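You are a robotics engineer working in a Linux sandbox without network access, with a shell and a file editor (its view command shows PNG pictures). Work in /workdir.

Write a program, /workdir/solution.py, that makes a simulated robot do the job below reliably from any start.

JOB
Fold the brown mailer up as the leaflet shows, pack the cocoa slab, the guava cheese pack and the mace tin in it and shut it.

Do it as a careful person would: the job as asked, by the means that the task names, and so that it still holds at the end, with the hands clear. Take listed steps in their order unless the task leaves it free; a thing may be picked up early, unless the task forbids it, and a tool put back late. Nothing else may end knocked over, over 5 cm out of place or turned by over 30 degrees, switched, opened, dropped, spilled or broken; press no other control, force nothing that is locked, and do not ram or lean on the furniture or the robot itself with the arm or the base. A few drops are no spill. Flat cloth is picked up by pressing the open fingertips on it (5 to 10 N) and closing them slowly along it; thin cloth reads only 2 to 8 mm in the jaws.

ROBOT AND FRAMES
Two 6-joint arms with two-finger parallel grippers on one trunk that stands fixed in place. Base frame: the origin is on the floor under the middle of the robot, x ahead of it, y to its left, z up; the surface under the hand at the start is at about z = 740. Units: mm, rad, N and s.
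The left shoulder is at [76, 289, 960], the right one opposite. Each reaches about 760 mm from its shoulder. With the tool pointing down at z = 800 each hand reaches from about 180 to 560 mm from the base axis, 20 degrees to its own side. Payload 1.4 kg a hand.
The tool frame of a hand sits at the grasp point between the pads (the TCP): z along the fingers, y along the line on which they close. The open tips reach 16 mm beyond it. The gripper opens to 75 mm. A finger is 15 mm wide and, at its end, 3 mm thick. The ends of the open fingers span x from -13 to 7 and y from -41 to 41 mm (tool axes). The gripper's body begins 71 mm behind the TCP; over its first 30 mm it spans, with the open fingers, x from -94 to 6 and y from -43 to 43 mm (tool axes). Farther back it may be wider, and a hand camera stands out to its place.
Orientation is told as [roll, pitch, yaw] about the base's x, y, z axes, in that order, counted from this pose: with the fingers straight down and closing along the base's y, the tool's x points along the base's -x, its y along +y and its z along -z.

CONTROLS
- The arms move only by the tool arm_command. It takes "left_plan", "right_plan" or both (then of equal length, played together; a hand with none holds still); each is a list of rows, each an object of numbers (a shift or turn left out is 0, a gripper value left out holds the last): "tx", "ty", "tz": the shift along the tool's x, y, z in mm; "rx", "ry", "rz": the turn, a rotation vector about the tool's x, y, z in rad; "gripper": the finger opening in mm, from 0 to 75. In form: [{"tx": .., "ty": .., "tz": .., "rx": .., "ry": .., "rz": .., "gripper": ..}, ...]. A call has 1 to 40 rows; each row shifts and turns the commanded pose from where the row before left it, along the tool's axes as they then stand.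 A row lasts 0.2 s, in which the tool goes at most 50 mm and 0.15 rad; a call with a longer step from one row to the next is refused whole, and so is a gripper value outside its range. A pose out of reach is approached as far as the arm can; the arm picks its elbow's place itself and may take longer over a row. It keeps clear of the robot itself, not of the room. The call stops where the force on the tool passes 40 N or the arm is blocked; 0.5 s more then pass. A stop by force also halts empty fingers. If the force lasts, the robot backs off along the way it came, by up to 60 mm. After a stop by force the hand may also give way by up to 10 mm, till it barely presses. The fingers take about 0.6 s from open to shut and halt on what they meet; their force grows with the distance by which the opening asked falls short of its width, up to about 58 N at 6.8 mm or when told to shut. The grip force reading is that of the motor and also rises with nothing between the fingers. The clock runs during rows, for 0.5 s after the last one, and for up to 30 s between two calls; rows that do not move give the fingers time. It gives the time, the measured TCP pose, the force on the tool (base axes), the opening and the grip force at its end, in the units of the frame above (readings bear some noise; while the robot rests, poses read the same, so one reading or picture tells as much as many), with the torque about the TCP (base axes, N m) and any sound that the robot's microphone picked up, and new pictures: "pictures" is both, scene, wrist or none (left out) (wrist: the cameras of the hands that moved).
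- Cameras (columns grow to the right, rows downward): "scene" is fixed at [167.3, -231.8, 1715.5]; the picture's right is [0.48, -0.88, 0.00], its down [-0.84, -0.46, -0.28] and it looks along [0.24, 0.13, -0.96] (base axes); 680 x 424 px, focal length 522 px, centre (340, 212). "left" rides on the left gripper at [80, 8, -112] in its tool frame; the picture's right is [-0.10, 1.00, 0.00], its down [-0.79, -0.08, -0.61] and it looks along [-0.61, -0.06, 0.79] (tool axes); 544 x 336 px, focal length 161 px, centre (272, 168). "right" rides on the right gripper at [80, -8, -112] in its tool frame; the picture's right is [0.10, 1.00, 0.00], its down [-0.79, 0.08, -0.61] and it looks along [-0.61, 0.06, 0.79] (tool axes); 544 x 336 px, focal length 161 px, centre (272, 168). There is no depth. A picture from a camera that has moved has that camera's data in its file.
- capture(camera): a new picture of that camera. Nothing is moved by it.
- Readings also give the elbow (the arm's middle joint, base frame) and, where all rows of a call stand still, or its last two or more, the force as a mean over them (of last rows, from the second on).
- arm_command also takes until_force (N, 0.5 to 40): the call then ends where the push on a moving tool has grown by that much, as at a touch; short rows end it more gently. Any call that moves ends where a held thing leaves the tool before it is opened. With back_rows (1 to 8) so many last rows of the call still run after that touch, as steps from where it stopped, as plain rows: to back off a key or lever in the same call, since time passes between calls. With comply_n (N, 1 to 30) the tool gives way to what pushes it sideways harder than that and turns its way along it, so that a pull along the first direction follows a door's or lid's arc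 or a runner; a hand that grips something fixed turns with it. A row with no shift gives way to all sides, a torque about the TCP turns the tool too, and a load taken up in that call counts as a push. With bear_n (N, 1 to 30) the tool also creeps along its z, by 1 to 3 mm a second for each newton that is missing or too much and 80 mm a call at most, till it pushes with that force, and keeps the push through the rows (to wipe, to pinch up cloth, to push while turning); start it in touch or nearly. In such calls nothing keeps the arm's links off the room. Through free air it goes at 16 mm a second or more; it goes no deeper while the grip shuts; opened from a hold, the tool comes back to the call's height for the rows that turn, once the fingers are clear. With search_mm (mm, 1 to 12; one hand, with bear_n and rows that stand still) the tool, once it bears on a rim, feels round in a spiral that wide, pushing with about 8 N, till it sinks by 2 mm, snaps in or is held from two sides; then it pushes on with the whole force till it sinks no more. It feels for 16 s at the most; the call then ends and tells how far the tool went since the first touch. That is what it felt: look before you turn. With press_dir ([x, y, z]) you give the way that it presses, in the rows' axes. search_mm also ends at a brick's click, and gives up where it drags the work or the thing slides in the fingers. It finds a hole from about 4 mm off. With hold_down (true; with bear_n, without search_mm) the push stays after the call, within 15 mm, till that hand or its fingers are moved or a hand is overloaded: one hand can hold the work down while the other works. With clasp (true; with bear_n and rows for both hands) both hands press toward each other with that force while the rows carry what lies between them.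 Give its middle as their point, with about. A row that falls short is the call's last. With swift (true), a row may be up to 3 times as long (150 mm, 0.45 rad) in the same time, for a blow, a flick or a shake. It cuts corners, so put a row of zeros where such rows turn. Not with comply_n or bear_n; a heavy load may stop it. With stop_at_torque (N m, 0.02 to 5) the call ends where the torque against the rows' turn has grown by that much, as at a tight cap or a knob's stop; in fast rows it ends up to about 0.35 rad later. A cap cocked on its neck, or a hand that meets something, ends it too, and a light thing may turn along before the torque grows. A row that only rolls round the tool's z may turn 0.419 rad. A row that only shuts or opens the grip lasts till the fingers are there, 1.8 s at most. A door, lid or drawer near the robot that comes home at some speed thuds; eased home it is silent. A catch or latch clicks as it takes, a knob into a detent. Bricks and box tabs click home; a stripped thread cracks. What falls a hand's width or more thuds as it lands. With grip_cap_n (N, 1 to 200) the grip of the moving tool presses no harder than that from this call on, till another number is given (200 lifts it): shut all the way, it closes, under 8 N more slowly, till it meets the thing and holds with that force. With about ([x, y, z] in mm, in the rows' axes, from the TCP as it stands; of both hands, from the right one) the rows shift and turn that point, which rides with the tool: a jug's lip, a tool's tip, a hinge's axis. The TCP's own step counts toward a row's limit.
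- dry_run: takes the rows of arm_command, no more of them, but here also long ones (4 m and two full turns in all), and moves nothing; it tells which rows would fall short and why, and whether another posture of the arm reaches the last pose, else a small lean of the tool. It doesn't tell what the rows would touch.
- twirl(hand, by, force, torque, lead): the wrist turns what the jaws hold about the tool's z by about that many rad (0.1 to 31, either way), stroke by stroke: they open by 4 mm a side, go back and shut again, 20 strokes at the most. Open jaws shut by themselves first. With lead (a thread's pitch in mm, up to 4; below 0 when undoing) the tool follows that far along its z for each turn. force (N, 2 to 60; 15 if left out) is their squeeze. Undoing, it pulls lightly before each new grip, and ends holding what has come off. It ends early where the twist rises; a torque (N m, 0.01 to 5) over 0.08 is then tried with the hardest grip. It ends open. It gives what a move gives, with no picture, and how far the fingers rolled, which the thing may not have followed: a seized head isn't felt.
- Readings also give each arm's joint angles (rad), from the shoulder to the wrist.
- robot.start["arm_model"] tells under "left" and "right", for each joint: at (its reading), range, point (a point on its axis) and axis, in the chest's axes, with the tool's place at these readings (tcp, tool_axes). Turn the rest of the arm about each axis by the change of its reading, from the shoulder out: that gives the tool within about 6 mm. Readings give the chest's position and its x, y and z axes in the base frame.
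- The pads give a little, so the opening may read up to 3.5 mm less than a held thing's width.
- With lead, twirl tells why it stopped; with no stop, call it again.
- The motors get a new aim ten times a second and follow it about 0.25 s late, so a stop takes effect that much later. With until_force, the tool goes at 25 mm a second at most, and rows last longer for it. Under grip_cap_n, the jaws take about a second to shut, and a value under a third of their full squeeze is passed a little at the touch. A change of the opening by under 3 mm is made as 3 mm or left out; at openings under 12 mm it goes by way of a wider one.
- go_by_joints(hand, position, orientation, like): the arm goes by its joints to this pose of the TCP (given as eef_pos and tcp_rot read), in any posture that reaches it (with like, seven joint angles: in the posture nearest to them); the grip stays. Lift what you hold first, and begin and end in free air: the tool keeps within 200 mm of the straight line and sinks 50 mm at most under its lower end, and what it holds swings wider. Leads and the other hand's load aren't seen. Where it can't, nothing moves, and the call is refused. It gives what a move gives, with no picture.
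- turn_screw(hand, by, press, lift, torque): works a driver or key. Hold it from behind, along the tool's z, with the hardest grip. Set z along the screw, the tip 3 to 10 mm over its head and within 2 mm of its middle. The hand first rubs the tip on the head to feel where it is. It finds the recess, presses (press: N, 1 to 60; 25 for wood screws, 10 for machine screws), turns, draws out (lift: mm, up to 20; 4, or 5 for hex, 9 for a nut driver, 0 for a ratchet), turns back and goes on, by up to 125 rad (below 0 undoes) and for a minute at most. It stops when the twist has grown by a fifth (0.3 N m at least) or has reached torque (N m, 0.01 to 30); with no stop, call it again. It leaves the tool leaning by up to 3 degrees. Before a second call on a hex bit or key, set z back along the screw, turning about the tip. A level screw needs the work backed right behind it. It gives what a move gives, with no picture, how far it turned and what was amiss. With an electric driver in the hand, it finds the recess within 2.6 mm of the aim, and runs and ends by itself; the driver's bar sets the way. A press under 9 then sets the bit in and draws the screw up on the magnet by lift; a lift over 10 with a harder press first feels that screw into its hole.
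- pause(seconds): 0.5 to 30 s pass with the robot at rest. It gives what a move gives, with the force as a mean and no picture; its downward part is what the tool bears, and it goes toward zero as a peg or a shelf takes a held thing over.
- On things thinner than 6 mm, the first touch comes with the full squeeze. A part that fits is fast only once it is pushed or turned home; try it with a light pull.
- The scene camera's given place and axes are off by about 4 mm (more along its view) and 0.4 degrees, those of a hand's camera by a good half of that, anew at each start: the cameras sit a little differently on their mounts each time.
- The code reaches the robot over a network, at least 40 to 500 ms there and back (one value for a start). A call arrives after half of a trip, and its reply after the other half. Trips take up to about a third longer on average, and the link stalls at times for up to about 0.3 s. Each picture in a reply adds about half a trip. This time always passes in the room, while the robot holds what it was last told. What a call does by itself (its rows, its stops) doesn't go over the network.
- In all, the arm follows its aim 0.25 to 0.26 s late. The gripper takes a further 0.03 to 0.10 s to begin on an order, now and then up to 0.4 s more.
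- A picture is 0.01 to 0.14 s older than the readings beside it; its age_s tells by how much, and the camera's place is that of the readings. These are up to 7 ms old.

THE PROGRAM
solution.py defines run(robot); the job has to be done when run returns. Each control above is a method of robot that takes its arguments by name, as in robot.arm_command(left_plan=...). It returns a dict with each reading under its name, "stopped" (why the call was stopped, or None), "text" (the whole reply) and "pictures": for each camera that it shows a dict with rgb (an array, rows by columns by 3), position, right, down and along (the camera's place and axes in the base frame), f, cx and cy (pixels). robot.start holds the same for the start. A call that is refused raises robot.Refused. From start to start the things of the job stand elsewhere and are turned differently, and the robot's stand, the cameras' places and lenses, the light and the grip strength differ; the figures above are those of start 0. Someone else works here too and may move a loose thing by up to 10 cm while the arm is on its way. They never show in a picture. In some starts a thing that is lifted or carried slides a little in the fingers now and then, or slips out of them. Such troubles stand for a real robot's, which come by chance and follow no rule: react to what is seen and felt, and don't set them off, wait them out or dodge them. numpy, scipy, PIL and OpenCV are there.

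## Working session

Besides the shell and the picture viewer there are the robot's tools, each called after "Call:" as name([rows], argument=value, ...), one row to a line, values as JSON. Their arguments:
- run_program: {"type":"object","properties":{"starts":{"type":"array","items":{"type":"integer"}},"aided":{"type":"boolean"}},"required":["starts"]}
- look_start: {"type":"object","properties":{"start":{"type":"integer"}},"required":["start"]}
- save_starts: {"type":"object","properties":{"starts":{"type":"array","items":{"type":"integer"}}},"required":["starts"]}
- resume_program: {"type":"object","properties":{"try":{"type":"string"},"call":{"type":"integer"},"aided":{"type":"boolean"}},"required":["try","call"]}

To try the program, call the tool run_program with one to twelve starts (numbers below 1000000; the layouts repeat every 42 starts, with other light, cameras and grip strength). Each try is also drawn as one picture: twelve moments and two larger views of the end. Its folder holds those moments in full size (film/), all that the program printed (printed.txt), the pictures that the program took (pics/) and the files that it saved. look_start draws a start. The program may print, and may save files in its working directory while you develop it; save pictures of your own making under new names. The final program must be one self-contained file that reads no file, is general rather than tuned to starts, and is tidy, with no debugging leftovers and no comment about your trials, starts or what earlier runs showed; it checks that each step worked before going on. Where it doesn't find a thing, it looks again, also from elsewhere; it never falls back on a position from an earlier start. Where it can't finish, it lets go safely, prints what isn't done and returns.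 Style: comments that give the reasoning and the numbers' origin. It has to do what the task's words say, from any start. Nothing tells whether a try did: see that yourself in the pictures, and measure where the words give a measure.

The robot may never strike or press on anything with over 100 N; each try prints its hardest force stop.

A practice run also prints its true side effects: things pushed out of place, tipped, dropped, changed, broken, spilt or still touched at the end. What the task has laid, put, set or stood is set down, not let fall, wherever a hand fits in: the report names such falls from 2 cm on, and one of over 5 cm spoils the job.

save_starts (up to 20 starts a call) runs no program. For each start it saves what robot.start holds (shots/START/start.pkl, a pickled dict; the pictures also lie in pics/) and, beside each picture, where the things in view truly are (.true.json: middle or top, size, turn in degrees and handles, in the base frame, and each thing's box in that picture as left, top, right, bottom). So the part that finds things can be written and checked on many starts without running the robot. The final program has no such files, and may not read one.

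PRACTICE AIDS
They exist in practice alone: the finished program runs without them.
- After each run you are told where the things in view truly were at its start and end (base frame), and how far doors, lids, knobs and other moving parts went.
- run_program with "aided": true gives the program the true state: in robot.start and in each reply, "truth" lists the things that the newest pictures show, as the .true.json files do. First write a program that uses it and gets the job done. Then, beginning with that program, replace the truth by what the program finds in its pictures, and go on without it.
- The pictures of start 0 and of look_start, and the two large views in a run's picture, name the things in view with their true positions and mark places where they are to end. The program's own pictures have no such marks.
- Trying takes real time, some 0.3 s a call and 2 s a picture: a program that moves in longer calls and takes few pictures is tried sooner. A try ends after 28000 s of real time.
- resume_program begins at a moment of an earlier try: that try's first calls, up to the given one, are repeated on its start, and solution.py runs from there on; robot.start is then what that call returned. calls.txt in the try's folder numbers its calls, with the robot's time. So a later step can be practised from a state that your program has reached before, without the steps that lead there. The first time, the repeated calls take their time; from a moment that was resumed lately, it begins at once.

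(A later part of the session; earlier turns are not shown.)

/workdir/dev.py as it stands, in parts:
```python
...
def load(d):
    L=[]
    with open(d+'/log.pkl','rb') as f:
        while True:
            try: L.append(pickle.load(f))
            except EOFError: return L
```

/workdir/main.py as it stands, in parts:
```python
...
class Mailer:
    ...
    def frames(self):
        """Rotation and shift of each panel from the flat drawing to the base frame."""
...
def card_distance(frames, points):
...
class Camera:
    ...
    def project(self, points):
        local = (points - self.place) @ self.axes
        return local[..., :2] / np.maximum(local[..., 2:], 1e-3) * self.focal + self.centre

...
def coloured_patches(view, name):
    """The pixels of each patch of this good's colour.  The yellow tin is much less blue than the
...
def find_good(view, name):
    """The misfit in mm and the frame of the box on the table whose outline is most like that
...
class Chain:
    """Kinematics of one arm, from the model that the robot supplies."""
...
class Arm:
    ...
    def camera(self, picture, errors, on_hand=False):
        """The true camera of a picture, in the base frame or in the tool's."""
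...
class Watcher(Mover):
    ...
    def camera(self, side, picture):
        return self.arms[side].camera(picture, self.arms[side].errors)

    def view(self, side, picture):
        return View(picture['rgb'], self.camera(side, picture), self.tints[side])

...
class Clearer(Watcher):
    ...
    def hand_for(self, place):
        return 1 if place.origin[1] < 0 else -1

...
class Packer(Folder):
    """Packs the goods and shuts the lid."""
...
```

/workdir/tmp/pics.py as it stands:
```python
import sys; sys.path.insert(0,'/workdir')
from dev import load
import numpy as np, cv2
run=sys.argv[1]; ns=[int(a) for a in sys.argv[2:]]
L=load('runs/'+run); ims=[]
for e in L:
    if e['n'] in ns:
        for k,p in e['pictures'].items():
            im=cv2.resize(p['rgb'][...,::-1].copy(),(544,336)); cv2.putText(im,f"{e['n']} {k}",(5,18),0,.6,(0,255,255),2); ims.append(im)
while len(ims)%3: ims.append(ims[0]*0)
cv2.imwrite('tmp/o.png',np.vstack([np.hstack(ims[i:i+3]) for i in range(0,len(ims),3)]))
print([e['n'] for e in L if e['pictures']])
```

View /workdir/tmp/o.png

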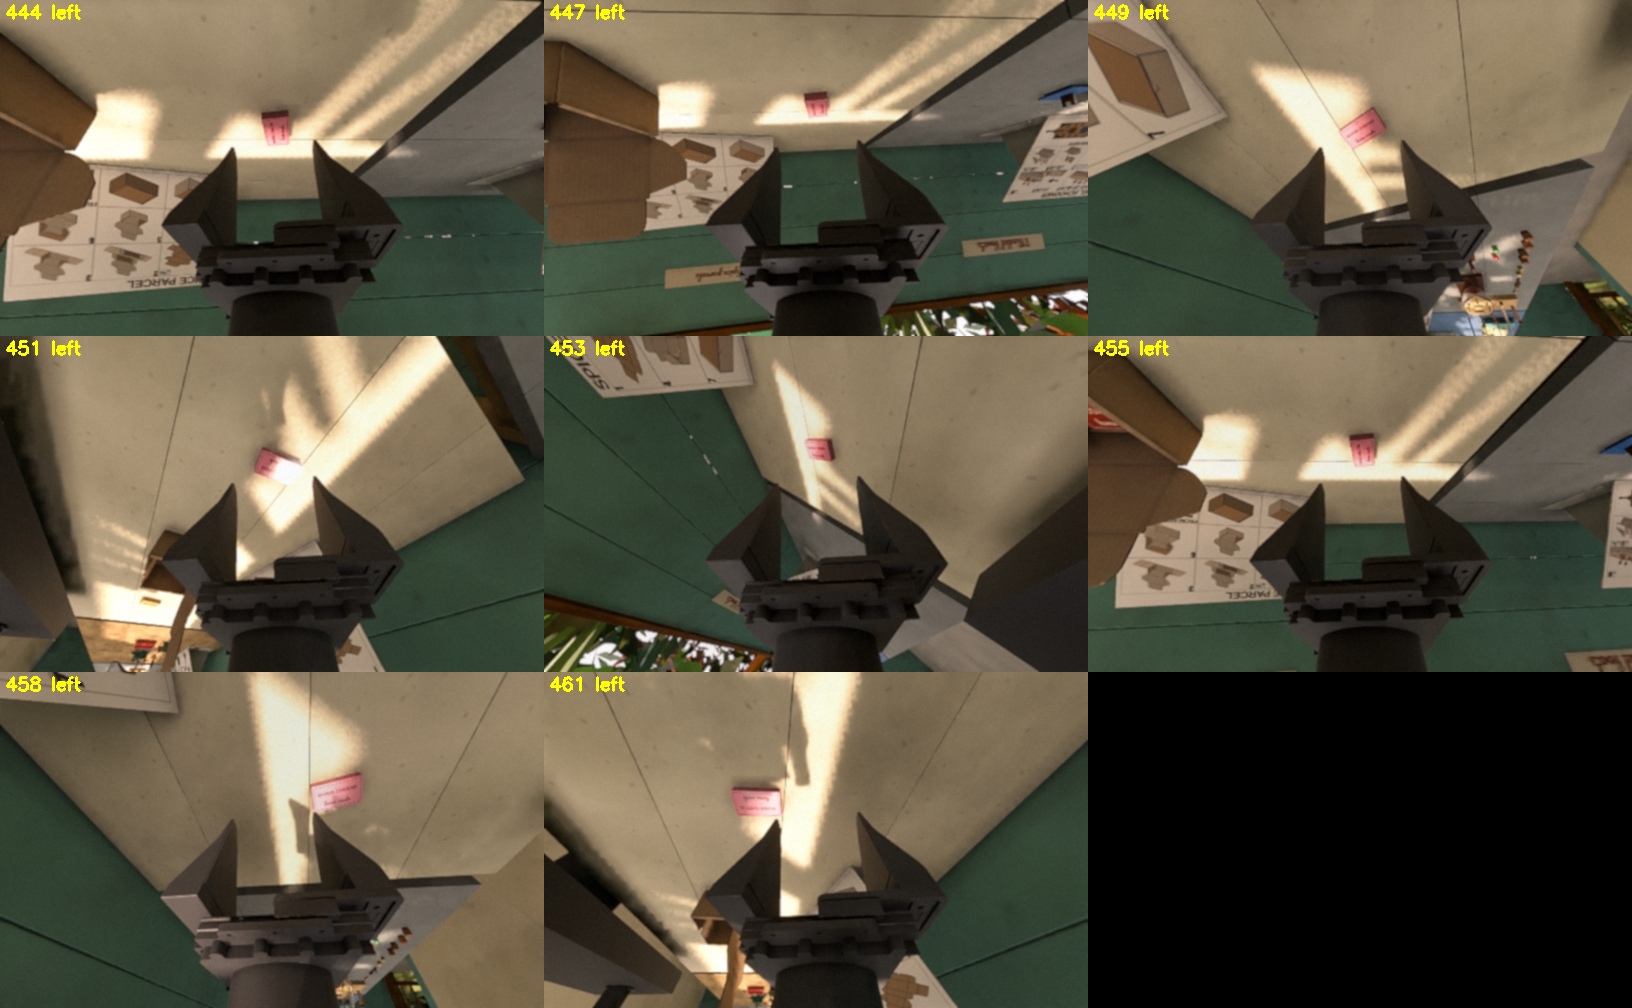

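```bash
cd /workdir && cat tmp/t6.py tmp/t7.py; cat > tmp/t10.py <<'E'
import sys,pickle; sys.path.insert(0,'/workdir')
import numpy as np, cv2, dev, main as M
run,ck,name=sys.argv[1],sys.argv[2],[g for g in M.GOODS if g.startswith(sys.argv[3])][0]; a,b=map(int,sys.argv[4:6])
st=pickle.load(open('/workdir/shots/34/start.pkl','rb'))
p=M.Packer(type('R',(),{'start':st})); p.__dict__.update(pickle.load(open(f'runs/{run}/ck{ck}.pkl','rb'))['d']); ims=[]
side=p.hand_for(p.goods[name]); h=M.HAND[side]
for e in dev.load('runs/'+run):
    if a<=e['n']<=b and h in e['pictures']:
        v=p.view(side,{**e['pictures'][h],'joints':np.array(last[h+'_joint angles'])[M.Chain.JOINTS]})
        m,pl=M.find_good(v,name); print(e['n'],round(m,1),pl and pl.origin.round())
        c=v.camera.project(p.goods[name].origin+M.UP*8).astype(int); mask=np.zeros(v.rgb.shape,'u1')
        for q in M.coloured_patches(v,name): mask[q[:,1],q[:,0]]+=120
        g=lambda l:np.dstack([np.clip(l*255/.6,0,255).astype('u1')]*3)
        ims.append(np.vstack([cv2.resize(cv2.getRectSubPix(np.ascontiguousarray(x),(70,60),c.astype(float)),None,fx=2.5,fy=2.5,interpolation=0) for x in (v.rgb[...,::-1],mask,g(v.red+.15),g(v.blue))]))
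    if h+'_joint angles' in e: last=e
cv2.imwrite('tmp/o.png',np.hstack(ims))
E
python3 tmp/t10.py 098_start204 442 gu 444 465
```

```text
import sys,pickle,glob; sys.path[:0]=['/workdir','/workdir/tmp']
import numpy as np, main as M, old as O
from dev import load
S=pickle.load(open('tmp/surveys.pkl','rb')); T=pickle.load(open('tmp/tints.pkl','rb'))
def cam(p): return M.Camera(np.array(p['position']),np.array([p['right'],p['down'],p['along']]).T,p['f'],M.vec(p['cx'],p['cy'])-.5)
R=[]
for s in list(S)[int(sys.argv[1])::2]:
    ever={}
    for e in load(S[s][0]):
        ever.update({t['name']:t for t in e.get('truth',[])})
        for k,p in e['pictures'].items():
            if k=='scene': continue
            c=cam(p); vs=None
            for name in M.GOODS:
                t=ever.get(name)
                if not t: continue
                dist=np.linalg.norm(c.place-t['centre'])
                if not(0<e['n']<22 or dist<300 and M.apart(np.array(t['centre']),np.array(ever['brown mailer']['centre']))>100): continue
                vs=vs or [X.View(p['rgb'],c,tt[k]) for X,tt in zip((O,M),T[s])]
                r=[]
                for X,v in zip((O,M),vs):
                    mis,f=X.find_good(v,name); r+=[mis,M.apart(f.origin,np.array(t['centre'])) if f else 999]
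                R.append((s,e['n'],name,dist,*r))
pickle.dump(R,open(f'tmp/r{sys.argv[1]}.pkl','wb'))
import pickle,numpy as np,collections
R=sum((pickle.load(open(f'tmp/r{k}.pkl','rb')) for k in(0,1)),[])
for name in sorted({r[2] for r in R}):
    a=np.array([r[3:] for r in R if r[2]==name and r[1]>=22])
    print(name,len(a),[f"good {((a[:,i]<3.5)&(a[:,i+1]<45)).sum()} false<3.5 {((a[:,i]<3.5)&(a[:,i+1]>45)).sum()} false<8 {((a[:,i]<8)&(a[:,i+1]>70)).sum()}" for i in(1,3)])
    G=collections.defaultdict(list)
    for r in R:
        if r[2]==name and r[1]<22: G[r[0]].append(r[4:])
    for i in 0,2:
        b={s:min(v,key=lambda x:x[i])[i:i+2] for s,v in G.items()}
        print('  survey',{s:np.round(v,1).tolist() for s,v in b.items() if v[0]>5.5 or v[1]>50},'false best',sorted(round(x[i],1) for v in G.values() for x in v if x[i+1]>110)[:5])
print([(r[0],r[1],r[2][:4],*np.round(r[4:],1).tolist()) for r in R if r[6]<8 and r[7]>110][:20])
444 3.7 [455. 360. 740.]
447 3.5 [457. 360. 740.]
449 3.9 [457. 356. 740.]
451 7.1 [444. 358. 740.]
453 3.8 [457. 357. 740.]
455 4.4 [456. 359. 740.]
458 6.0 [459. 355. 740.]
461 6.7 [455. 366. 740.]
463 4.8 [458. 356. 740.]
465 6.5 [454. 366. 740.]
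```

View /workdir/tmp/o.png

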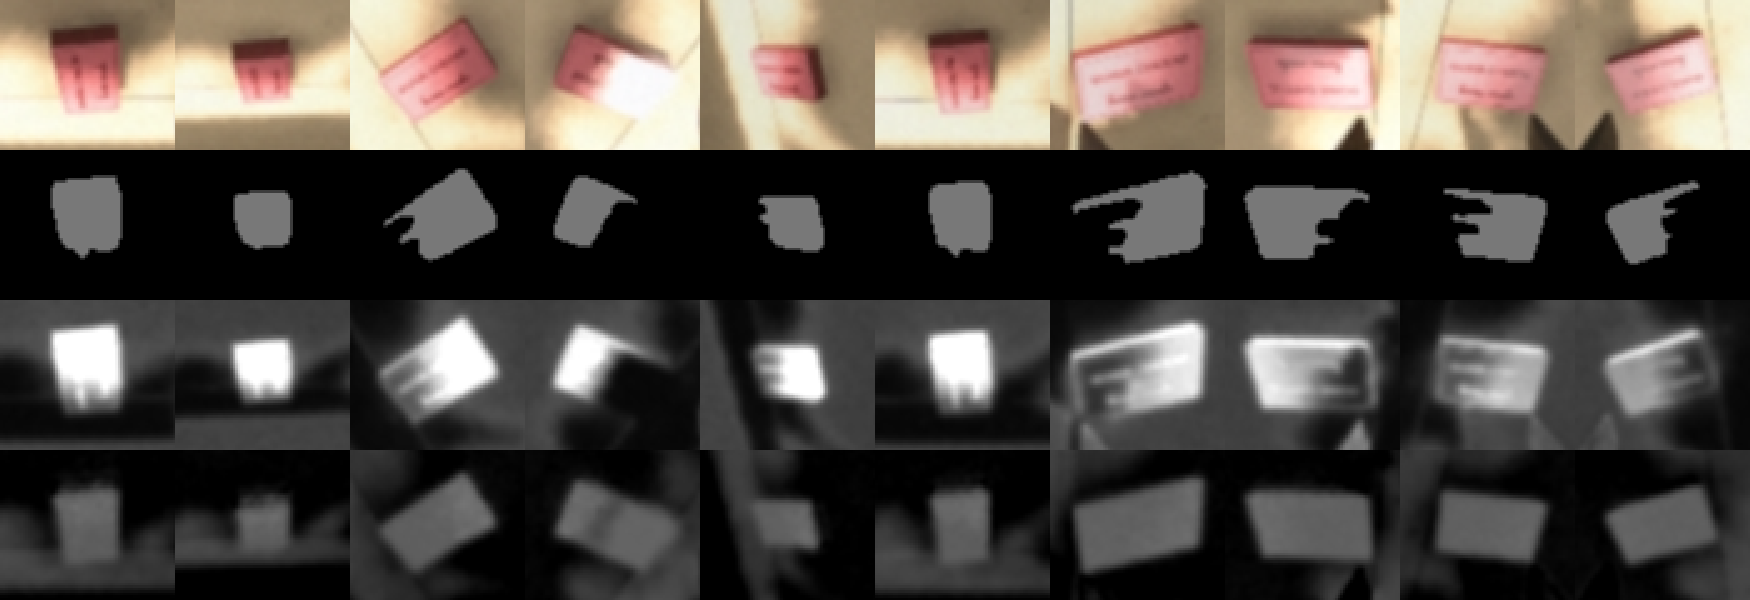

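```bash
cd /workdir && cat > tmp/bm.py <<'E'
import sys,pickle; sys.path.insert(0,'/workdir')
import numpy as np, cv2, dev, main as M
ims=[]
for run,ck in [a.split(':') for a in sys.argv[1:]]:
    c=pickle.load(open(f'runs/{run}/ck{ck}.pkl','rb')); d=c['d']; im=np.dstack([np.clip(d['board']*4+40,0,255).astype('u1')]*3).copy()
    im[M.card_distance(d['mailer'].frames(),M.MAP_POINTS.reshape(-1,3)).reshape(im.shape[:2])<1]=(60,120,200)
    im=cv2.resize(im,None,fx=3,fy=3,interpolation=0); t=c['ever'].get('leaflet'); print(t)
    if t:
        ce=np.array(t['centre'][:2]); a=np.array([M.cos(t['yaw']),M.sin(t['yaw'])]); P=[((ce+k*a*t['size'][0]/2-M.MAP_POINTS[0,0,:2])/2)[::-1].astype(int) for k in(-1,1)]; cv2.line(im,P[0],P[1],(0,0,255),2)
    ims.append(im[::-1,::-1])
cv2.imwrite('tmp/m.png',np.hstack(ims))
E
python3 tmp/bm.py 098_start204:248 098_start212:127; python3 tmp/pics.py 098_start204 248 251 264 |tail -0; python3 -c "
import cv2,numpy as np
a=cv2.imread('tmp/o.png');b=cv2.imread('tmp/m.png');b=cv2.resize(b,(a.shape[1],int(b.shape[0]*a.shape[1]/b.shape[1])));cv2.imwrite('tmp/o.png',np.vstack([a,b]))"
```

```text
None
NoneException ignored on flushing sys.stdout:
BrokenPipeError: [Errno 32] Broken pipe
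```

View /workdir/tmp/o.png

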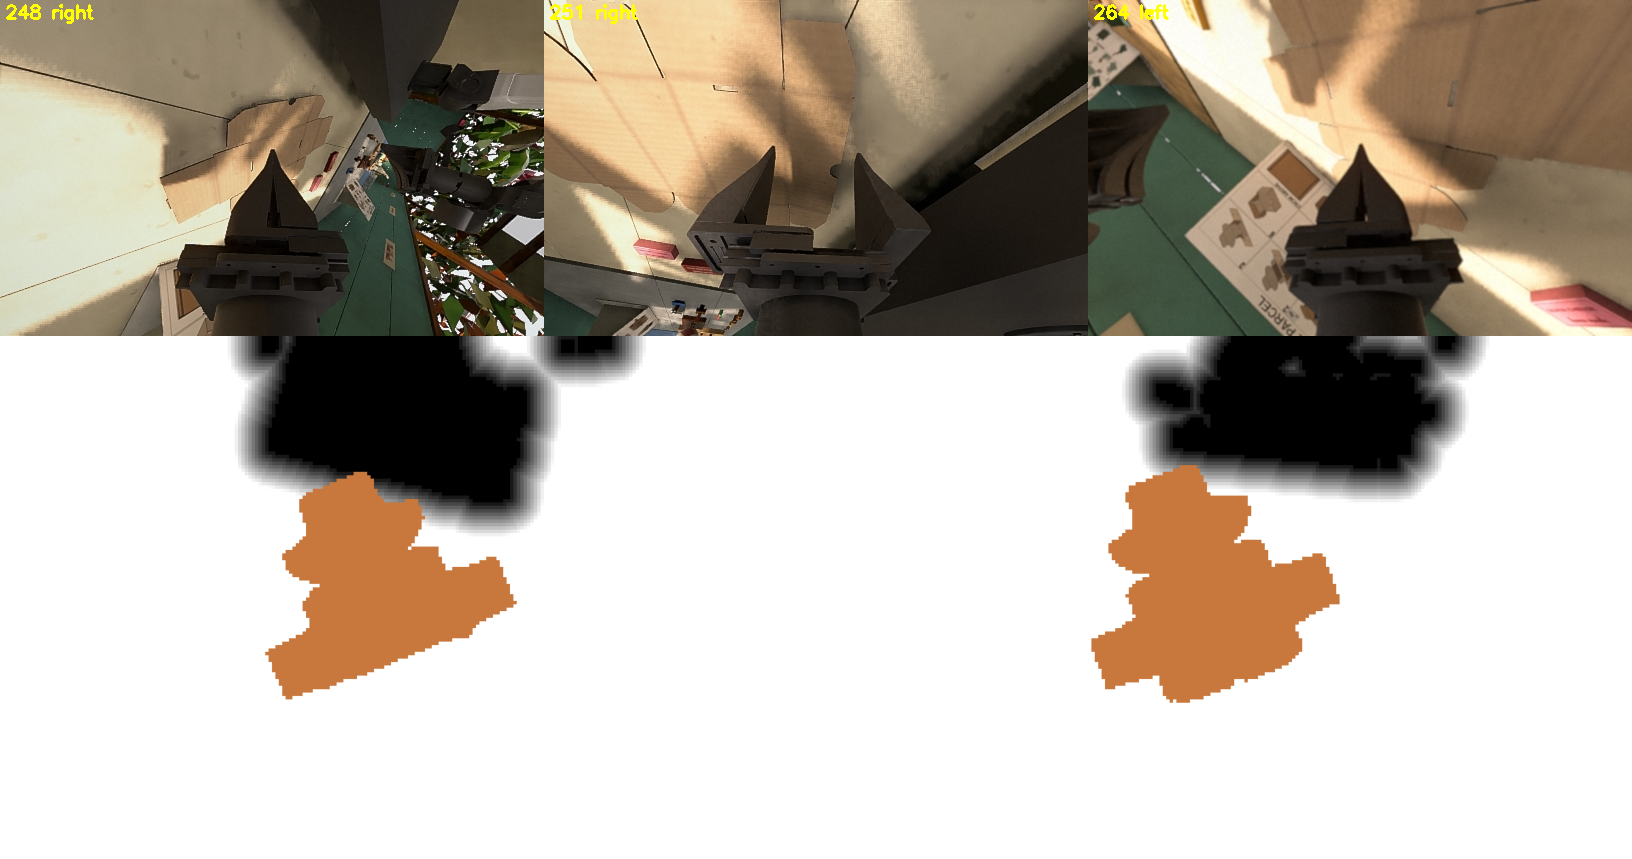

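```bash
cd /workdir && wc -l src/*.py && cat mk.sh && cat src/35_table.py
```

```text
    86 src/10_base.py
   148 src/20_model.py
   202 src/30_vision.py
   123 src/35_table.py
   235 src/40_arm.py
   177 src/50_motion.py
   213 src/60_watch.py
   313 src/70_table.py
   465 src/80_fold.py
   184 src/90_close.py
    15 src/99_run.py
  2161 total
#!/bin/bash
cd /workdir; cat src/*.py > main.py
# ---------------------------------------------------------------- seeing the table and the goods

MAP_CELL = 6.0
MAP_POINTS = np.stack(np.meshgrid(np.arange(-60, 860, MAP_CELL), np.arange(-720, 720, MAP_CELL), [TABLE],
                                  indexing='ij'), -1)[:, :, 0]


def on_map(layer, points):
    cell = np.rint((points[..., :2] - MAP_POINTS[0, 0, :2]) / MAP_CELL).astype(int)
    cell = np.clip(cell, 0, np.array(layer.shape) - 1)
    return layer[cell[..., 0], cell[..., 1]]


def from_above(views, layer):
    """The mean of a layer of several views on a map of the table, and how well each cell is seen."""
    total = weight = 0
    for view in views:
        pixels = view.camera.project(MAP_POINTS)
        seen = sample(view.known, pixels) * (300 / np.linalg.norm(MAP_POINTS - view.camera.place, axis=-1)) ** 3
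        total, weight = total + seen * sample(layer(view).astype('f4'), pixels), weight + seen
    return (total / (weight + .01)).astype('f4'), weight


def table_tint(pictures, blank):
    """The table's colour in a list of (rgb, camera).  While the blank is unknown, the table is the
    less red part of the work area; beside the blank it is the redder part, which no sun has paled."""
    spots = MAP_POINTS[(abs(MAP_POINTS[..., 0] - 410) < 140) & (abs(MAP_POINTS[..., 1]) < 480)]
    if blank:
        spots = spots[card_distance(blank.frames(), spots) > 30]
    green, red, blue = np.concatenate([sample(log_colours(rgb), camera.project(spots[None]))[0] for rgb, camera in pictures]).T
    fair = (green > np.percentile(green, 95) - 1.1) & (green < np.log(240))  # neither the dark robot nor burnt out
    tint = np.percentile(red[fair], 60 if blank else 25)
    return vec(tint, np.median(blue[fair & (abs(red - tint) < .02)]))


def find_blank(views):
    """The flat blank anywhere within reach and at any turn: card inside it, none around it."""
    card, _ = from_above(views, lambda view: (2 * view.card - 1) * (view.red < .25))
    offsets = np.stack(np.meshgrid(*[np.arange(-52, 53) * MAP_CELL] * 2, indexing='ij'), -1)
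    x, y = MAP_POINTS[..., 0], MAP_POINTS[..., 1]
    best = -np.inf, None
    for yaw in range(-180, 180, 4):
        cell = np.clip(offsets @ turn(UP, yaw)[:2, :2] + MAP_ORIGIN, 0, 511).astype(int)
        inside = (PANEL_MAP[cell[..., 1], cell[..., 0]] >= 0).astype('f4')
        around = cv2.dilate(inside, np.ones((13, 13))) - inside
        score = cv2.filter2D(card, -1, (inside / inside.sum() - around / around.sum()) / 2, borderType=cv2.BORDER_CONSTANT)
        score[(x < 130) | (x > 640) | (abs(y) > 450)] = -1
        k = np.unravel_index(score.argmax(), score.shape)
        if score[k] > best[0]:
            best = score[k], BENCH.at(x[k], y[k], yaw)
    return best


def find_leaflet(views, blank, goods):
    """A map of the distance from the leaflet: brown drawings on paper that is less green than
    the table.  Glare is less green too, but it is bright."""
    red, blue, light = (from_above(views, attrgetter(layer))[0] for layer in ('red', 'blue', 'light'))
    found = (red > .05) | ((red + blue > .028) & (red > -.025) & (light < .05))
    found &= (MAP_POINTS[..., 0] > 540) & (abs(MAP_POINTS[..., 1]) < 420)
    found[found] = card_distance(blank.frames(), MAP_POINTS[found]) > 14
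    for good in goods:
        found &= np.linalg.norm(MAP_POINTS - good.origin, axis=-1) > 75
    found = cv2.morphologyEx(found.astype('u1'), cv2.MORPH_OPEN, np.ones((4, 4)))
    return np.minimum(cv2.distanceTransform(1 - found, cv2.DIST_L2, 5), 200) * MAP_CELL - 10


# Length and width, measured from pictures; the largest goes in first.
GOODS = {'cocoa slab': (85, 45), 'guava cheese pack': (70, 42), 'mace tin': (62, 44)}
THICK = 16
COMPASS = np.array([(cos(a), sin(a)) for a in range(0, 360, 15)]).T


def coloured_patches(view, name):
    """The pixels of each patch of this good's colour.  The yellow tin is much less blue than the
    table, and brighter than the leaflet's brown.  Slab and pack are much redder than card, with
    glare on them bluer too; of the two, the pink pack is the bluer at any brightness."""
    def patches(mask, tidying):
        mask = cv2.morphologyEx((mask & (view.known > 0)).astype('u1'), tidying, np.ones((3, 3)))
        _, labels, boxes, _ = cv2.connectedComponentsWithStats(mask)
        return [labels == k for k in np.flatnonzero(boxes[1:, 4] > 30) + 1]

    def pixels(patch):
        return np.argwhere(patch)[:, ::-1]

    if name == 'mace tin':
        found, suits = patches(view.blue < -.35, cv2.MORPH_CLOSE), view.light - view.blue > -.2
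        # Sunlight or glare pales the tin's top, but not its sides.
        pale = patches(view.blue < np.interp(view.light, [-.3, -.1], [-.35, -.12]), cv2.MORPH_CLOSE)
        found += [patch for patch in pale if np.percentile(view.blue[patch], 5) < -.3 and np.median(view.light[patch]) > -.15]
    else:
        found = patches((view.red + np.maximum(view.blue, 0) > .28) & (view.red > .14) & (view.blue > -.3), cv2.MORPH_CLOSE)
        suits = (cv2.GaussianBlur(view.blue - .12 * view.light, (0, 0), 1) > .2) != (name == 'cocoa slab')
        # A patch too long for one good may be both, touching.
        found += [part for patch in found if np.ptp(view.camera.on_plane(pixels(patch), TABLE + THICK)[:, :2] @ COMPASS, 0).max() > 108
                  for part in patches(patch & suits, cv2.MORPH_OPEN)]
    return [pixels(patch) for patch in found if suits[patch].mean() > .5]


def find_good(view, name):
    """The misfit in mm and the frame of the box on the table whose outline is most like that
    of a patch of its colour.  Outlines are compared by their extent in 24 directions."""
    camera, (length, width) = view.camera, GOODS[name]
    corners = np.array([(u * length / 2, v * width / 2, z) for u in (-1, 1) for v in (-1, 1) for z in (0, THICK)])
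    best = np.inf, None
    for patch in coloured_patches(view, name):
        x, y, _ = middle = camera.on_plane(patch.mean(0), TABLE + THICK / 2)
        if not (120 < x < 780 and abs(y) < 680):
            continue
        extent = (patch @ COMPASS).max(0) + .5

        def misses(place):
            pixels = camera.project(corners @ turn(UP, place[2]).T + (*place[:2], TABLE))
            return np.r_[(pixels @ COMPASS).max(0) + place[3] - extent, 2 * place[3]]

        for yaw in 0, 60, 120:
            fit = least_squares(misses, (x, y, yaw, 0), max_nfev=12)
            # Half a pixel is added so that a far, small patch cannot fit by chance.
            misfit = (np.sqrt(np.mean(fit.fun ** 2)) + .5) * np.linalg.norm(middle - camera.place) / camera.focal
            if misfit < best[0]:
                best = misfit, BENCH.at(*fit.x[:3])
    return best
```

```bash
cd /workdir && cat src/70_table.py
```

```text
# ---------------------------------------------------------------- clearing the table and laying the blank out

def ahead(u, v, z, lean):
    return Pose(vec(u, v, z), attitude(vec(0, sin(lean), -cos(lean)), -EY), 0)


# Two rounds of views that cover the table within reach; the second is used if the first fails.
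SURVEYS = [[ahead(130, 330, 250, 10), Pose(vec(250, 330, 250), aimed(88, 0, 0), 0),
            Pose(vec(430, 330, 230), aimed(88, 0, 0), 0), ahead(410, 290, 200, -5), ahead(340, 400, 230, 20)],
           [ahead(480, 340, 220, 5), Pose(vec(400, 440, 200), aimed(80, 0, 30), 0),
            Pose(vec(230, 420, 250), aimed(80, 0, -30), 0), ahead(200, 290, 200, -5)]]
# Close views of a good.  Glare on its top may hide it from one of these directions, not from all.
# Those that aim beyond it see under the trunk's edge.
LOOKOUTS = [facing(vec(-beyond, 0, 8), aimed(elevation, 0, roll), distance).but(gap=70) for elevation, roll, distance, beyond in
            [(65, 0, 110, 0), (45, 0, 170, 0), (88, 60, 120, 0), (88, -60, 120, 0), (45, 80, 200, 0), (65, 0, 150, 0),
             (88, 80, 110, 100), (88, -80, 110, 100), (88, 100, 140, 40), (88, -100, 140, 40)]]


def sees_past_trunk(pose, point):
    """Whether the camera's line of sight to a point clears the trunk's edge at x = 167, z = 860."""
    x, _, z = pose.tcp + pose.axes @ (80, 0, -112)
    return np.interp(860, [point[2], z], [point[0], x]) > 167


def take(tilt, lean=0, twist=0):
    """The jaws across a good, in its frame, with the camera over its near end."""
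    point = vec(-3 - abs(twist) / 4, 0, 4 + abs(lean) / 2)
    return Pose(point, attitude(vec(-sin(tilt), 0, -cos(tilt)), EX), 72).turned(EX, lean, point).turned(UP, twist, UP)


# At this tilt the fingers' slanted backs clear the box's side wall.
PACKING_GRIP = take(25)
# For a good at the edge of the reach or close under a shoulder, the squarest first.
GRIPS = [take(tilt, lean * k, twist * m) for lean, twist in ((0, 0), (0, 10), (6, 10), (8, 18))
         for tilt in (25, 10, 40, -12, -22) for k in (1, -1) for m in (1, -1) if (lean or k > 0) and (twist or m > 0)]


def touch(pose, force):
    """Land lightly first: a force that built up in the air would shift the landing."""
    return [pose.shifted(0, 0, 6), pose.pressing(1), pose.pressing(1), pose.pressing(force)]


class Clearer(Watcher):
    """Finds everything, moves the goods out of the way and drags the blank to where both
    hands can work on it."""
    CARRY = 25  # mm: carried just over the other goods, a good has no way to fall

    def __init__(self, robot):
        super().__init__(robot)
        self.goods = {}
        self.lead_side = -1    # the hand that raises the back wall; the lid is turned its way
        self.turntable = None  # where the blank is turned

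    def survey(self, poses):
        shots = []
        for pose in poses:
            for side in sorted(HAND, key=lambda s: s * self.arms[s].tcp[1]):
                self.travel(side, pose, BENCH)
            shots += [(side, self.snap(side)) for side in HAND]
        return shots

    def note_goods(self, views, names):
        """Note where these goods are; False if one is missing."""
        found = {name: min((find_good(view, name) for view in views), key=itemgetter(0)) for name in names}
        self.goods.update({name: place for name, (misfit, place) in found.items() if misfit < 12})
        return all(misfit < 12 for misfit, _ in found.values())

    def take_stock(self):
        shots = []
        for poses in SURVEYS:
            shots += self.survey(poses)
            views = self.balance(shots, find_blank(self.balance(shots, None))[1])
            score, blank = find_blank(views)
            if score < .45:
                continue
            self.believe(1, blank)
            self.note_goods(views, GOODS)
            self.board = find_leaflet(views, blank, self.goods.values())
            if min([self.calibrate(side) for side in HAND]) < 2:
                continue
            # With the arms' errors known, the same pictures give a much truer map.
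            views = [self.view(*shot) for shot in shots]
            if self.note_goods(views, GOODS):
                self.board = find_leaflet(views, find_blank(views)[1], self.goods.values())
                return self.choose_places()
        raise Failed('the blank and the three goods were not all found')

    def choose_places(self):
        """As far from the trunk as the leaflet allows, for the hands need room on that side.
        Turning the lid 20 degrees aside gains room for the hand that goes behind it."""
        def room(side, x):
            blank = self.mailer.at(x, -20 * side, -90 - 20 * side)
            corners = [(-55, 275), (55, 275), (-128, 190), (90, 325), (170, 320)]
            return on_map(self.board, np.array([vec(u * side, v, 0) for u, v in corners]) @ blank.axes.T + blank.origin).min()

        options = [(min(room(side, x), 15), x, -side) for side in HAND for x in range(325, 376, 5)]
        _, x, other = max(options)
        self.lead_side = side = -other
        self.work = self.mailer.at(x, -20 * side, -90 - 20 * side)
        spots = [vec(x, y, TABLE) for x in range(420, 329, -10) for y in (10, 40, -20)]
        self.turntable = max(spots, key=lambda spot: min(on_map(self.board, spot), BLANK_RADIUS + 15))

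    # The goods

    def hand_for(self, place):
        return 1 if place.origin[1] < 0 else -1

    def radial(self, side, point):
        """A frame at this point in which the hand comes from its shoulder."""
        x, y, _ = (self.arms[side].chain.points[0] - point) * side
        return BENCH.at(*point[:2], np.arctan2(y, x) / DEG)

    def grip_for(self, place, grips):
        """The first of these grips that the hand reaches, and the good's frame, either way round."""
        side = self.hand_for(place)
        frames = [place.at(*place.origin[:2], place.yaw + flip) for flip in (0, 180)]
        frames.sort(key=lambda frame: abs(wrap(frame.yaw - self.radial(side, place.origin).yaw)))
        return next(((grip, frame) for grip in grips for frame in frames
                     if all(self.reaches(side, grip.shifted(0, 0, lift), frame) for lift in (50, 0))), None)

    def sight(self, name):
        """Look at a good from close by, and again if it is not where it was."""
        for poses in [None] + SURVEYS:
            if poses and not self.note_goods([self.view(*shot) for shot in self.survey(poses)], [name]):
                continue
            side = self.hand_for(self.goods[name])
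            if apart(self.arms[-side].tcp, self.goods[name].origin) < 330:
                self.aside(-side)
            for pose in LOOKOUTS:
                frame = self.radial(side, self.goods[name].origin)
                if sees_past_trunk(self.placed(side, pose, frame), frame.origin - 48 * EX) and self.reaches(side, pose, frame):
                    self.travel(side, pose, frame)
                    misfit, place = find_good(self.view(side, self.snap(side)), name)
                    if misfit < 8:
                        moved, self.goods[name] = apart(place.origin, self.goods[name].origin), place
                        if misfit < 3.5 and moved < 40:
                            return place
        raise Failed(f'the {name} is not to be seen')

    def has(self, side, name):
        """Whether the jaws hold this good; held askew, it reads wider."""
        return self.arms[side].holding and -7 < self.arms[side].gap - GOODS[name][1] < 16

    def pick(self, name, grip, frame):
        """Take a good, gently enough for soft food, and lift it.  The arm's errors change with
        its posture, so the last aim is taken from right above."""
        side = self.hand_for(frame)
        for _ in range(3):
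            self.travel(side, grip.shifted(0, 0, 50), frame)
            misfit, place = find_good(self.view(side, self.snap(side)), name)
            if misfit > 3.5:
                break
            self.goods[name], off = place, apart(place.origin, frame.origin)
            frame = frame.at(*place.origin[:2], frame.yaw + wrap(2 * (place.yaw - frame.yaw)) / 2)
            if off > 30:
                return False
            if off < 10:
                break
        self.move(side, [grip.shifted(0, 0, 30), grip, grip], 80, frame)
        self.move(side, [grip.but(gap=0)] * 8, frame=frame, grip_cap_n=7)
        self.arms[side].holding = grip
        if not self.has(side, name):
            self.let_go(side)
            return False
        self.move(side, [grip.shifted(0, 0, self.CARRY).but(gap=None)], frame=frame)
        return True

    def put(self, side, name, pose, frame, lift):
        """Set the good down from above; False if it is no longer in the jaws."""
        arm, pose = self.arms[side], pose.but(gap=None)
        self.move(side, [pose] * 2, 60, frame)
        held = self.has(side, name)
        arm.holding = None
        self.move(side, [pose.but(gap=max(arm.gap, GOODS[name][1]) + 9)] * 3 + [pose.shifted(0, 0, lift)], frame=frame)
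        return held

    def in_the_way(self, point):
        """Whether the blank, on its way to the work place, or a hand at work would come there."""
        start = self.mailer
        way = [replace(start, origin=start.origin + (self.turntable - start.middle) * part) for part in np.linspace(0, 1, 8)]
        if any(start.angles.values()):
            way = [start]
        return (min(apart(point, self.turntable), apart(point, self.work.middle)) < BLANK_RADIUS + 80
                or min(card_distance(blank.frames(), point[None])[0] for blank in way) < 65)

    def free_spot(self, name, side, grip):
        """A frame out of the way, where that hand can set the good down and take it for packing."""
        others = [place.origin for other, place in self.goods.items() if other != name]
        spots = [vec(x, -side * u, TABLE) for x in range(360, 541, 20) for u in range(300, 521 if side > 0 else 411, 20)]
        for spot in sorted(spots, key=lambda spot: apart(spot, vec(360, -side * 370, 0))):
            frame = self.radial(side, spot)
            if (all(apart(spot, other) > 105 for other in others) and not self.in_the_way(spot)
                    and all(self.reaches(side, pose.shifted(0, 0, 60), frame) for pose in (grip, PACKING_GRIP))):
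                return frame
        return None

    def draw_in(self, name):
        """Slide a good that no grip reaches toward the middle of the reach, under a light fingertip."""
        place = self.goods[name]
        side = self.hand_for(place)
        way = unit(vec(420, -330 * side, TABLE) - place.origin)
        start, end = (replace(BENCH, origin=place.origin + way * distance) for distance in (12, 82))
        for angles in (45, 90, 90), (60, -90, 90), (60, -90, -90):
            tip = Pose(UP * THICK, aimed(*angles), 0)
            if all(self.reaches(side, tip.shifted(0, 0, lift), frame) for lift in (0, 40) for frame in (start, end)):
                self.travel(side, tip.shifted(0, 0, 40), start)
                self.move(side, touch(tip, 3), 60, start)
                self.move(side, [tip.pressing(3), tip, tip.shifted(0, 0, 40)], 60, end)
                self.goods[name] = replace(place, origin=place.origin + way * 60)
                self.sight(name)
                return
        raise Failed(f'the {name} is out of reach')

    def set_aside(self, name, may_shuffle=True):
        """One try at moving a good to a free spot."""
        place = self.sight(name)
        side, grip = self.hand_for(place), self.grip_for(place, GRIPS)
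        if not grip:
            return self.draw_in(name)
        spot = self.free_spot(name, side, grip[0])
        if not spot:
            neighbour = min(set(self.goods) - {name}, key=lambda other: apart(self.goods[other].origin, vec(440, -side * 360, 0)))
            if not may_shuffle:
                raise Failed(f'there is no room for the {name}')
            return self.set_aside(neighbour, False)
        if self.pick(name, *grip):
            self.move(side, [grip[0].shifted(0, 0, self.CARRY).but(gap=None)], 120, spot)
            if self.put(side, name, grip[0].shifted(0, 0, 1), spot, 60):
                self.goods[name] = spot

    def clear_table(self):
        for name in sorted(GOODS, key=lambda name: -abs(self.goods[name].origin[1])):
            self.persist(f'the {name} stays in the way', partial(self.set_aside, name),
                         lambda: not self.in_the_way(self.goods[name].origin)
                         and self.grip_for(self.goods[name], [PACKING_GRIP]), 6)

    # The blank

    def find_flat(self):
        """Look at the blank after it has been moved; the picture also improves the arm's model.
        False if the hands had to leave their places to find it."""
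        self.forget_place()
        side = self.hand_for(self.mailer)
        if self.learn(side, self.snap(side)) or self.see(side):
            return True
        score, blank = find_blank([self.view(*shot) for shot in self.survey(SURVEYS[0][:3])])
        if score > .45:
            self.believe(side, blank)
        if not self.calibrate(side):
            self.look(side, FROM_ABOVE)
        return False

    def fingertips(self, frame):
        """Poses in this frame for both fingertips, as wide apart as leaves them well inside the card."""
        tips = {}
        for side in HAND:
            for u in range(110, 50, -5):
                tips[side] = Pose(vec(u, 0, CARD), attitude(vec(-.3, 0, -1), vec(1, -.5, 0)), 0)
                around = self.placed(side, tips[side], frame).point + 14 * np.c_[COMPASS.T, np.zeros(24)]
                if card_distance(self.mailer.frames(), around).max() < 2:
                    break
        return tips

    def drag(self):
        """One stroke toward the work place: first to the turntable, there round by up to 50
        degrees.  Where only one fingertip reaches the blank, it is drawn along but not turned."""
        def stroke(twist):
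            return [BENCH.at(*(blank.middle + (goal - blank.middle) * part)[:2], -90 + twist * (part - .5))
                    for part in np.linspace(0, 1, 5)]

        def hover():
            for side in sorted(tips, key=lambda s: apart(self.arms[s].tcp, blank.middle)):
                self.travel(side, tips[side].shifted(0, 0, 50), frames[0])

        def go(frame, poses, speed=60):
            self.play({side: [self.placed(side, pose, frame) for pose in poses(side)] for side in tips}, speed)

        blank, wanted = self.mailer, wrap(self.work.yaw - self.mailer.yaw)
        goal = self.work.middle if abs(wanted) < 25 else self.turntable
        for most in (50, 30, 15, 0) if apart(blank.middle, goal) < 60 else (0,):
            # The first 4 degrees or so are lost before the card follows.
            frames = stroke(twist := np.clip(wanted + np.clip(wanted, -4, 4), -most, most))
            tips = self.fingertips(frames[0])
            if all(self.reaches(side, tips[side].shifted(0, 0, 50), frames[0]) for side in HAND):
                break
        else:
            side = self.hand_for(blank)
            tips = {side: tips[side].but(point=vec(0, 0, CARD))}
            self.aside(-side)
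        hover()
        stayed = self.find_flat()
        if apart(self.mailer.middle, blank.middle) > 12:
            return
        if not stayed:
            hover()
        force, lead = 7 / len(tips), dict.fromkeys(tips, np.zeros(3))
        go(frames[0], lambda side: touch(tips[side], force))
        self.play({side: [self.placed(side, tips[side].pressing(force), f) for f in frames[1:]] for side in tips}, 60)
        for _ in range(2):  # the soft arms lag by a centimetre or two
            for side in tips:
                lead[side] = lead[side] + (tips[side].point - self.where(side, frame=frames[-1]).point) * (1, 1, 0)
            go(frames[-1], lambda side: [tips[side].pressing(force).shifted(*lead[side])])
        go(frames[-1], lambda side: [tips[side], tips[side].shifted(0, 0, 90)], 100)
        axes = turn(UP, twist) @ blank.axes
        self.believe(1, replace(blank, origin=goal - axes[:, 1] * 45, axes=axes))
        self.find_flat()

    def lay_out(self):
        self.persist('the blank could not be dragged into place', self.drag, lambda: not self.astray(10, 4), 24)
        for side in HAND:
            self.calibrate(side)
```

```bash
cd /workdir && cat tmp/t10.py tmp/t6.py tmp/t7.py && sed -n 1,90p src/30_vision.py && ls; ls runs 2>/dev/null | tail -20
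```

```text
import sys,pickle; sys.path.insert(0,'/workdir')
import numpy as np, cv2, dev, main as M
run,ck,name=sys.argv[1],sys.argv[2],[g for g in M.GOODS if g.startswith(sys.argv[3])][0]; a,b=map(int,sys.argv[4:6])
st=pickle.load(open('/workdir/shots/34/start.pkl','rb'))
p=M.Packer(type('R',(),{'start':st})); p.__dict__.update(pickle.load(open(f'runs/{run}/ck{ck}.pkl','rb'))['d']); ims=[]
side=p.hand_for(p.goods[name]); h=M.HAND[side]
for e in dev.load('runs/'+run):
    if a<=e['n']<=b and h in e['pictures']:
        v=p.view(side,{**e['pictures'][h],'joints':np.array(last[h+'_joint angles'])[M.Chain.JOINTS]})
        m,pl=M.find_good(v,name); print(e['n'],round(m,1),pl and pl.origin.round())
        c=v.camera.project(p.goods[name].origin+M.UP*8).astype(int); mask=np.zeros(v.rgb.shape,'u1')
        for q in M.coloured_patches(v,name): mask[q[:,1],q[:,0]]+=120
        g=lambda l:np.dstack([np.clip(l*255/.6,0,255).astype('u1')]*3)
        ims.append(np.vstack([cv2.resize(cv2.getRectSubPix(np.ascontiguousarray(x),(70,60),c.astype(float)),None,fx=2.5,fy=2.5,interpolation=0) for x in (v.rgb[...,::-1],mask,g(v.red+.15),g(v.blue))]))
    if h+'_joint angles' in e: last=e
cv2.imwrite('tmp/o.png',np.hstack(ims))
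import sys,pickle,glob; sys.path[:0]=['/workdir','/workdir/tmp']
import numpy as np, main as M, old as O
from dev import load
S=pickle.load(open('tmp/surveys.pkl','rb')); T=pickle.load(open('tmp/tints.pkl','rb'))
def cam(p): return M.Camera(np.array(p['position']),np.array([p['right'],p['down'],p['along']]).T,p['f'],M.vec(p['cx'],p['cy'])-.5)
R=[]
for s in list(S)[int(sys.argv[1])::2]:
    ever={}
    for e in load(S[s][0]):
        ever.update({t['name']:t for t in e.get('truth',[])})
        for k,p in e['pictures'].items():
            if k=='scene': continue
            c=cam(p); vs=None
            for name in M.GOODS:
                t=ever.get(name)
                if not t: continue
                dist=np.linalg.norm(c.place-t['centre'])
                if not(0<e['n']<22 or dist<300 and M.apart(np.array(t['centre']),np.array(ever['brown mailer']['centre']))>100): continue
                vs=vs or [X.View(p['rgb'],c,tt[k]) for X,tt in zip((O,M),T[s])]
                r=[]
                for X,v in zip((O,M),vs):
                    mis,f=X.find_good(v,name); r+=[mis,M.apart(f.origin,np.array(t['centre'])) if f else 999]
                R.append((s,e['n'],name,dist,*r))
pickle.dump(R,open(f'tmp/r{sys.argv[1]}.pkl','wb'))
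import pickle,numpy as np,collections
R=sum((pickle.load(open(f'tmp/r{k}.pkl','rb')) for k in(0,1)),[])
for name in sorted({r[2] for r in R}):
    a=np.array([r[3:] for r in R if r[2]==name and r[1]>=22])
    print(name,len(a),[f"good {((a[:,i]<3.5)&(a[:,i+1]<45)).sum()} false<3.5 {((a[:,i]<3.5)&(a[:,i+1]>45)).sum()} false<8 {((a[:,i]<8)&(a[:,i+1]>70)).sum()}" for i in(1,3)])
    G=collections.defaultdict(list)
    for r in R:
        if r[2]==name and r[1]<22: G[r[0]].append(r[4:])
    for i in 0,2:
        b={s:min(v,key=lambda x:x[i])[i:i+2] for s,v in G.items()}
        print('  survey',{s:np.round(v,1).tolist() for s,v in b.items() if v[0]>5.5 or v[1]>50},'false best',sorted(round(x[i],1) for v in G.values() for x in v if x[i+1]>110)[:5])
print([(r[0],r[1],r[2][:4],*np.round(r[4:],1).tolist()) for r in R if r[6]<8 and r[7]>110][:20])
# ---------------------------------------------------------------- seeing the mailer

@dataclass(frozen=True)
class Camera:
    place: np.ndarray
    axes: np.ndarray
    focal: float
    centre: np.ndarray

    def project(self, points):
        local = (points - self.place) @ self.axes
        return local[..., :2] / np.maximum(local[..., 2:], 1e-3) * self.focal + self.centre

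    def rays(self, pixels):
        flat = (pixels - self.centre) / self.focal
        return np.concatenate([flat, np.ones_like(flat[..., :1])], -1) @ self.axes.T

    def on_plane(self, pixels, z):
        rays = self.rays(pixels)
        return self.place + rays * (z - self.place[2]) / np.minimum(rays[..., 2:], -1e-6)


def sample(image, pixels):
    """Interpolated values at a 2-D array of pixels; zeros outside the picture."""
    pixels = np.clip(pixels, -9, 9999).astype('f4')
    return cv2.remap(image, pixels[..., 0], pixels[..., 1], cv2.INTER_LINEAR)


def log_colours(rgb):
    """Per pixel: log green, log red/green, log blue/green."""
    logs = np.log(rgb.astype('f4') + 6)
    tint = cv2.GaussianBlur(logs[..., ::2] - logs[..., 1:2], (0, 0), .9)
    return np.dstack([cv2.GaussianBlur(logs[..., 1], (0, 0), .6), tint])


class View:
    """One picture, with its colours counted from the table's, which cancels light and cast."""

    def __init__(self, rgb, camera, table_tint):
        self.rgb, self.camera = rgb, camera
        colours = log_colours(rgb)
        self.light = colours[..., 0] - np.percentile(colours[..., 0], 85)
        self.red, self.blue = (colours[..., 1:] - table_tint).transpose(2, 0, 1).astype('f4')
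        # Card is 0.10 redder than the table (more in shade); the table itself varies by 0.03.
        # Where sunlight burns the table out to white, the card beside it is only redder than white.
        white = ((rgb[..., 1] > 228) & (colours[..., 1] < .015)).astype('u1')
        sunlit = cv2.dilate(cv2.erode(white, np.ones((7, 7))), np.ones((31, 31))) * (rgb[..., 0] > 225)
        card = np.clip((self.red + sunlit * table_tint[0] - .025) / .05, 0, 1).astype('f4')
        # Dark and colourless is a gripper, which may hide card: no evidence either way.
        dark = ((self.light < -.95) & (abs(self.red) < .13)).astype('u1')
        dark = cv2.dilate(cv2.morphologyEx(dark, cv2.MORPH_OPEN, np.ones((5, 5))), np.ones((3, 3)))
        self.known = (1 - dark).astype('f4')
        self.card = card * self.known
        self.layers = np.dstack([self.light, np.clip(self.red, -.1, .4), self.card, self.known]).astype('f4')


Edges = namedtuple('Edges', 'point panel pixel normal length outline')


def visible_edges(mailer, camera, use):
    """Edge points of the panels marked in use that the camera should see as a line."""
    frames = mailer.frames()
    chosen = use[RIM_PANEL]
    panel = RIM_PANEL[chosen]
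    axes = frames[0][panel]
    point = np.einsum('nij,nj->ni', axes, RIM_POINT[chosen]) + frames[1][panel]
    out, face = np.einsum('nij,nj->ni', axes, RIM_NORMAL[chosen]), axes[:, :, 2]
    middle = camera.project(point)
    along = camera.project(point + np.cross(face, out)) - middle
    scale = np.linalg.norm(along, axis=1) + 1e-9
    normal = along[:, ::-1] * (1, -1) / scale[:, None]
    normal *= np.sign(((camera.project(point + out) - middle) * normal).sum(1))[:, None]
    front, _ = cast(frames, camera.place, point - 2 * out - camera.place)
    # Of the cut edge's two rims, the one further out in the picture is the panel's border.
    point = point + face * CARD / 2 * np.sign(((camera.project(point + face) - middle) * normal).sum(1))[:, None]
    pixel, depth = camera.project(point), (point - camera.place) @ camera.axes[:, 2]
    beyond = camera.rays(pixel + normal * np.maximum(2, 4 * camera.focal / np.maximum(depth, 40))[:, None])
    behind, distance = cast(frames, camera.place, beyond)
    flush = (abs((frames[0][behind, :, 2] * face).sum(1)) > cos(30)) & (behind >= 0)
    hit = camera.place + beyond * np.minimum(distance, 1e4)[:, None]
    flush &= abs(((hit - point) * face).sum(1)) < 6
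    keep = (front == panel) & ~flush & (depth > 40) & (abs(pixel - camera.centre) < camera.centre - 3).all(1)
    return Edges(point[keep], panel[keep], pixel[keep], normal[keep],
                 np.minimum(scale[keep] * 6, 4) / 4, behind[keep] < 0)


def edge_evidence(view, edges, reach):
    """Across each edge, for shifts of up to reach pixels: how much it looks like that edge
    (0 to 1), whether the place is in sight, and whether both sides are card."""
    offsets = np.arange(-reach - 4, reach + 5)[:, None]
__pycache__
arm.py
dev.py
ex.py
f2.py
f3.py
fold.py
geo.py
lib.py
main.py
mk.sh
opt.py
pics
runs
shots
solution.py
src
start0
tmp
vis.py
095_start1046
095_start1052
095_start1056
095_start202
095_start203
095_start204
096_start1052
097_start1052
098_start204
098_start211
098_start212
098_start213
098_start214
098_start215
098_start216
098_start217
098_start218
098_start219
098_start220
098_start221
```

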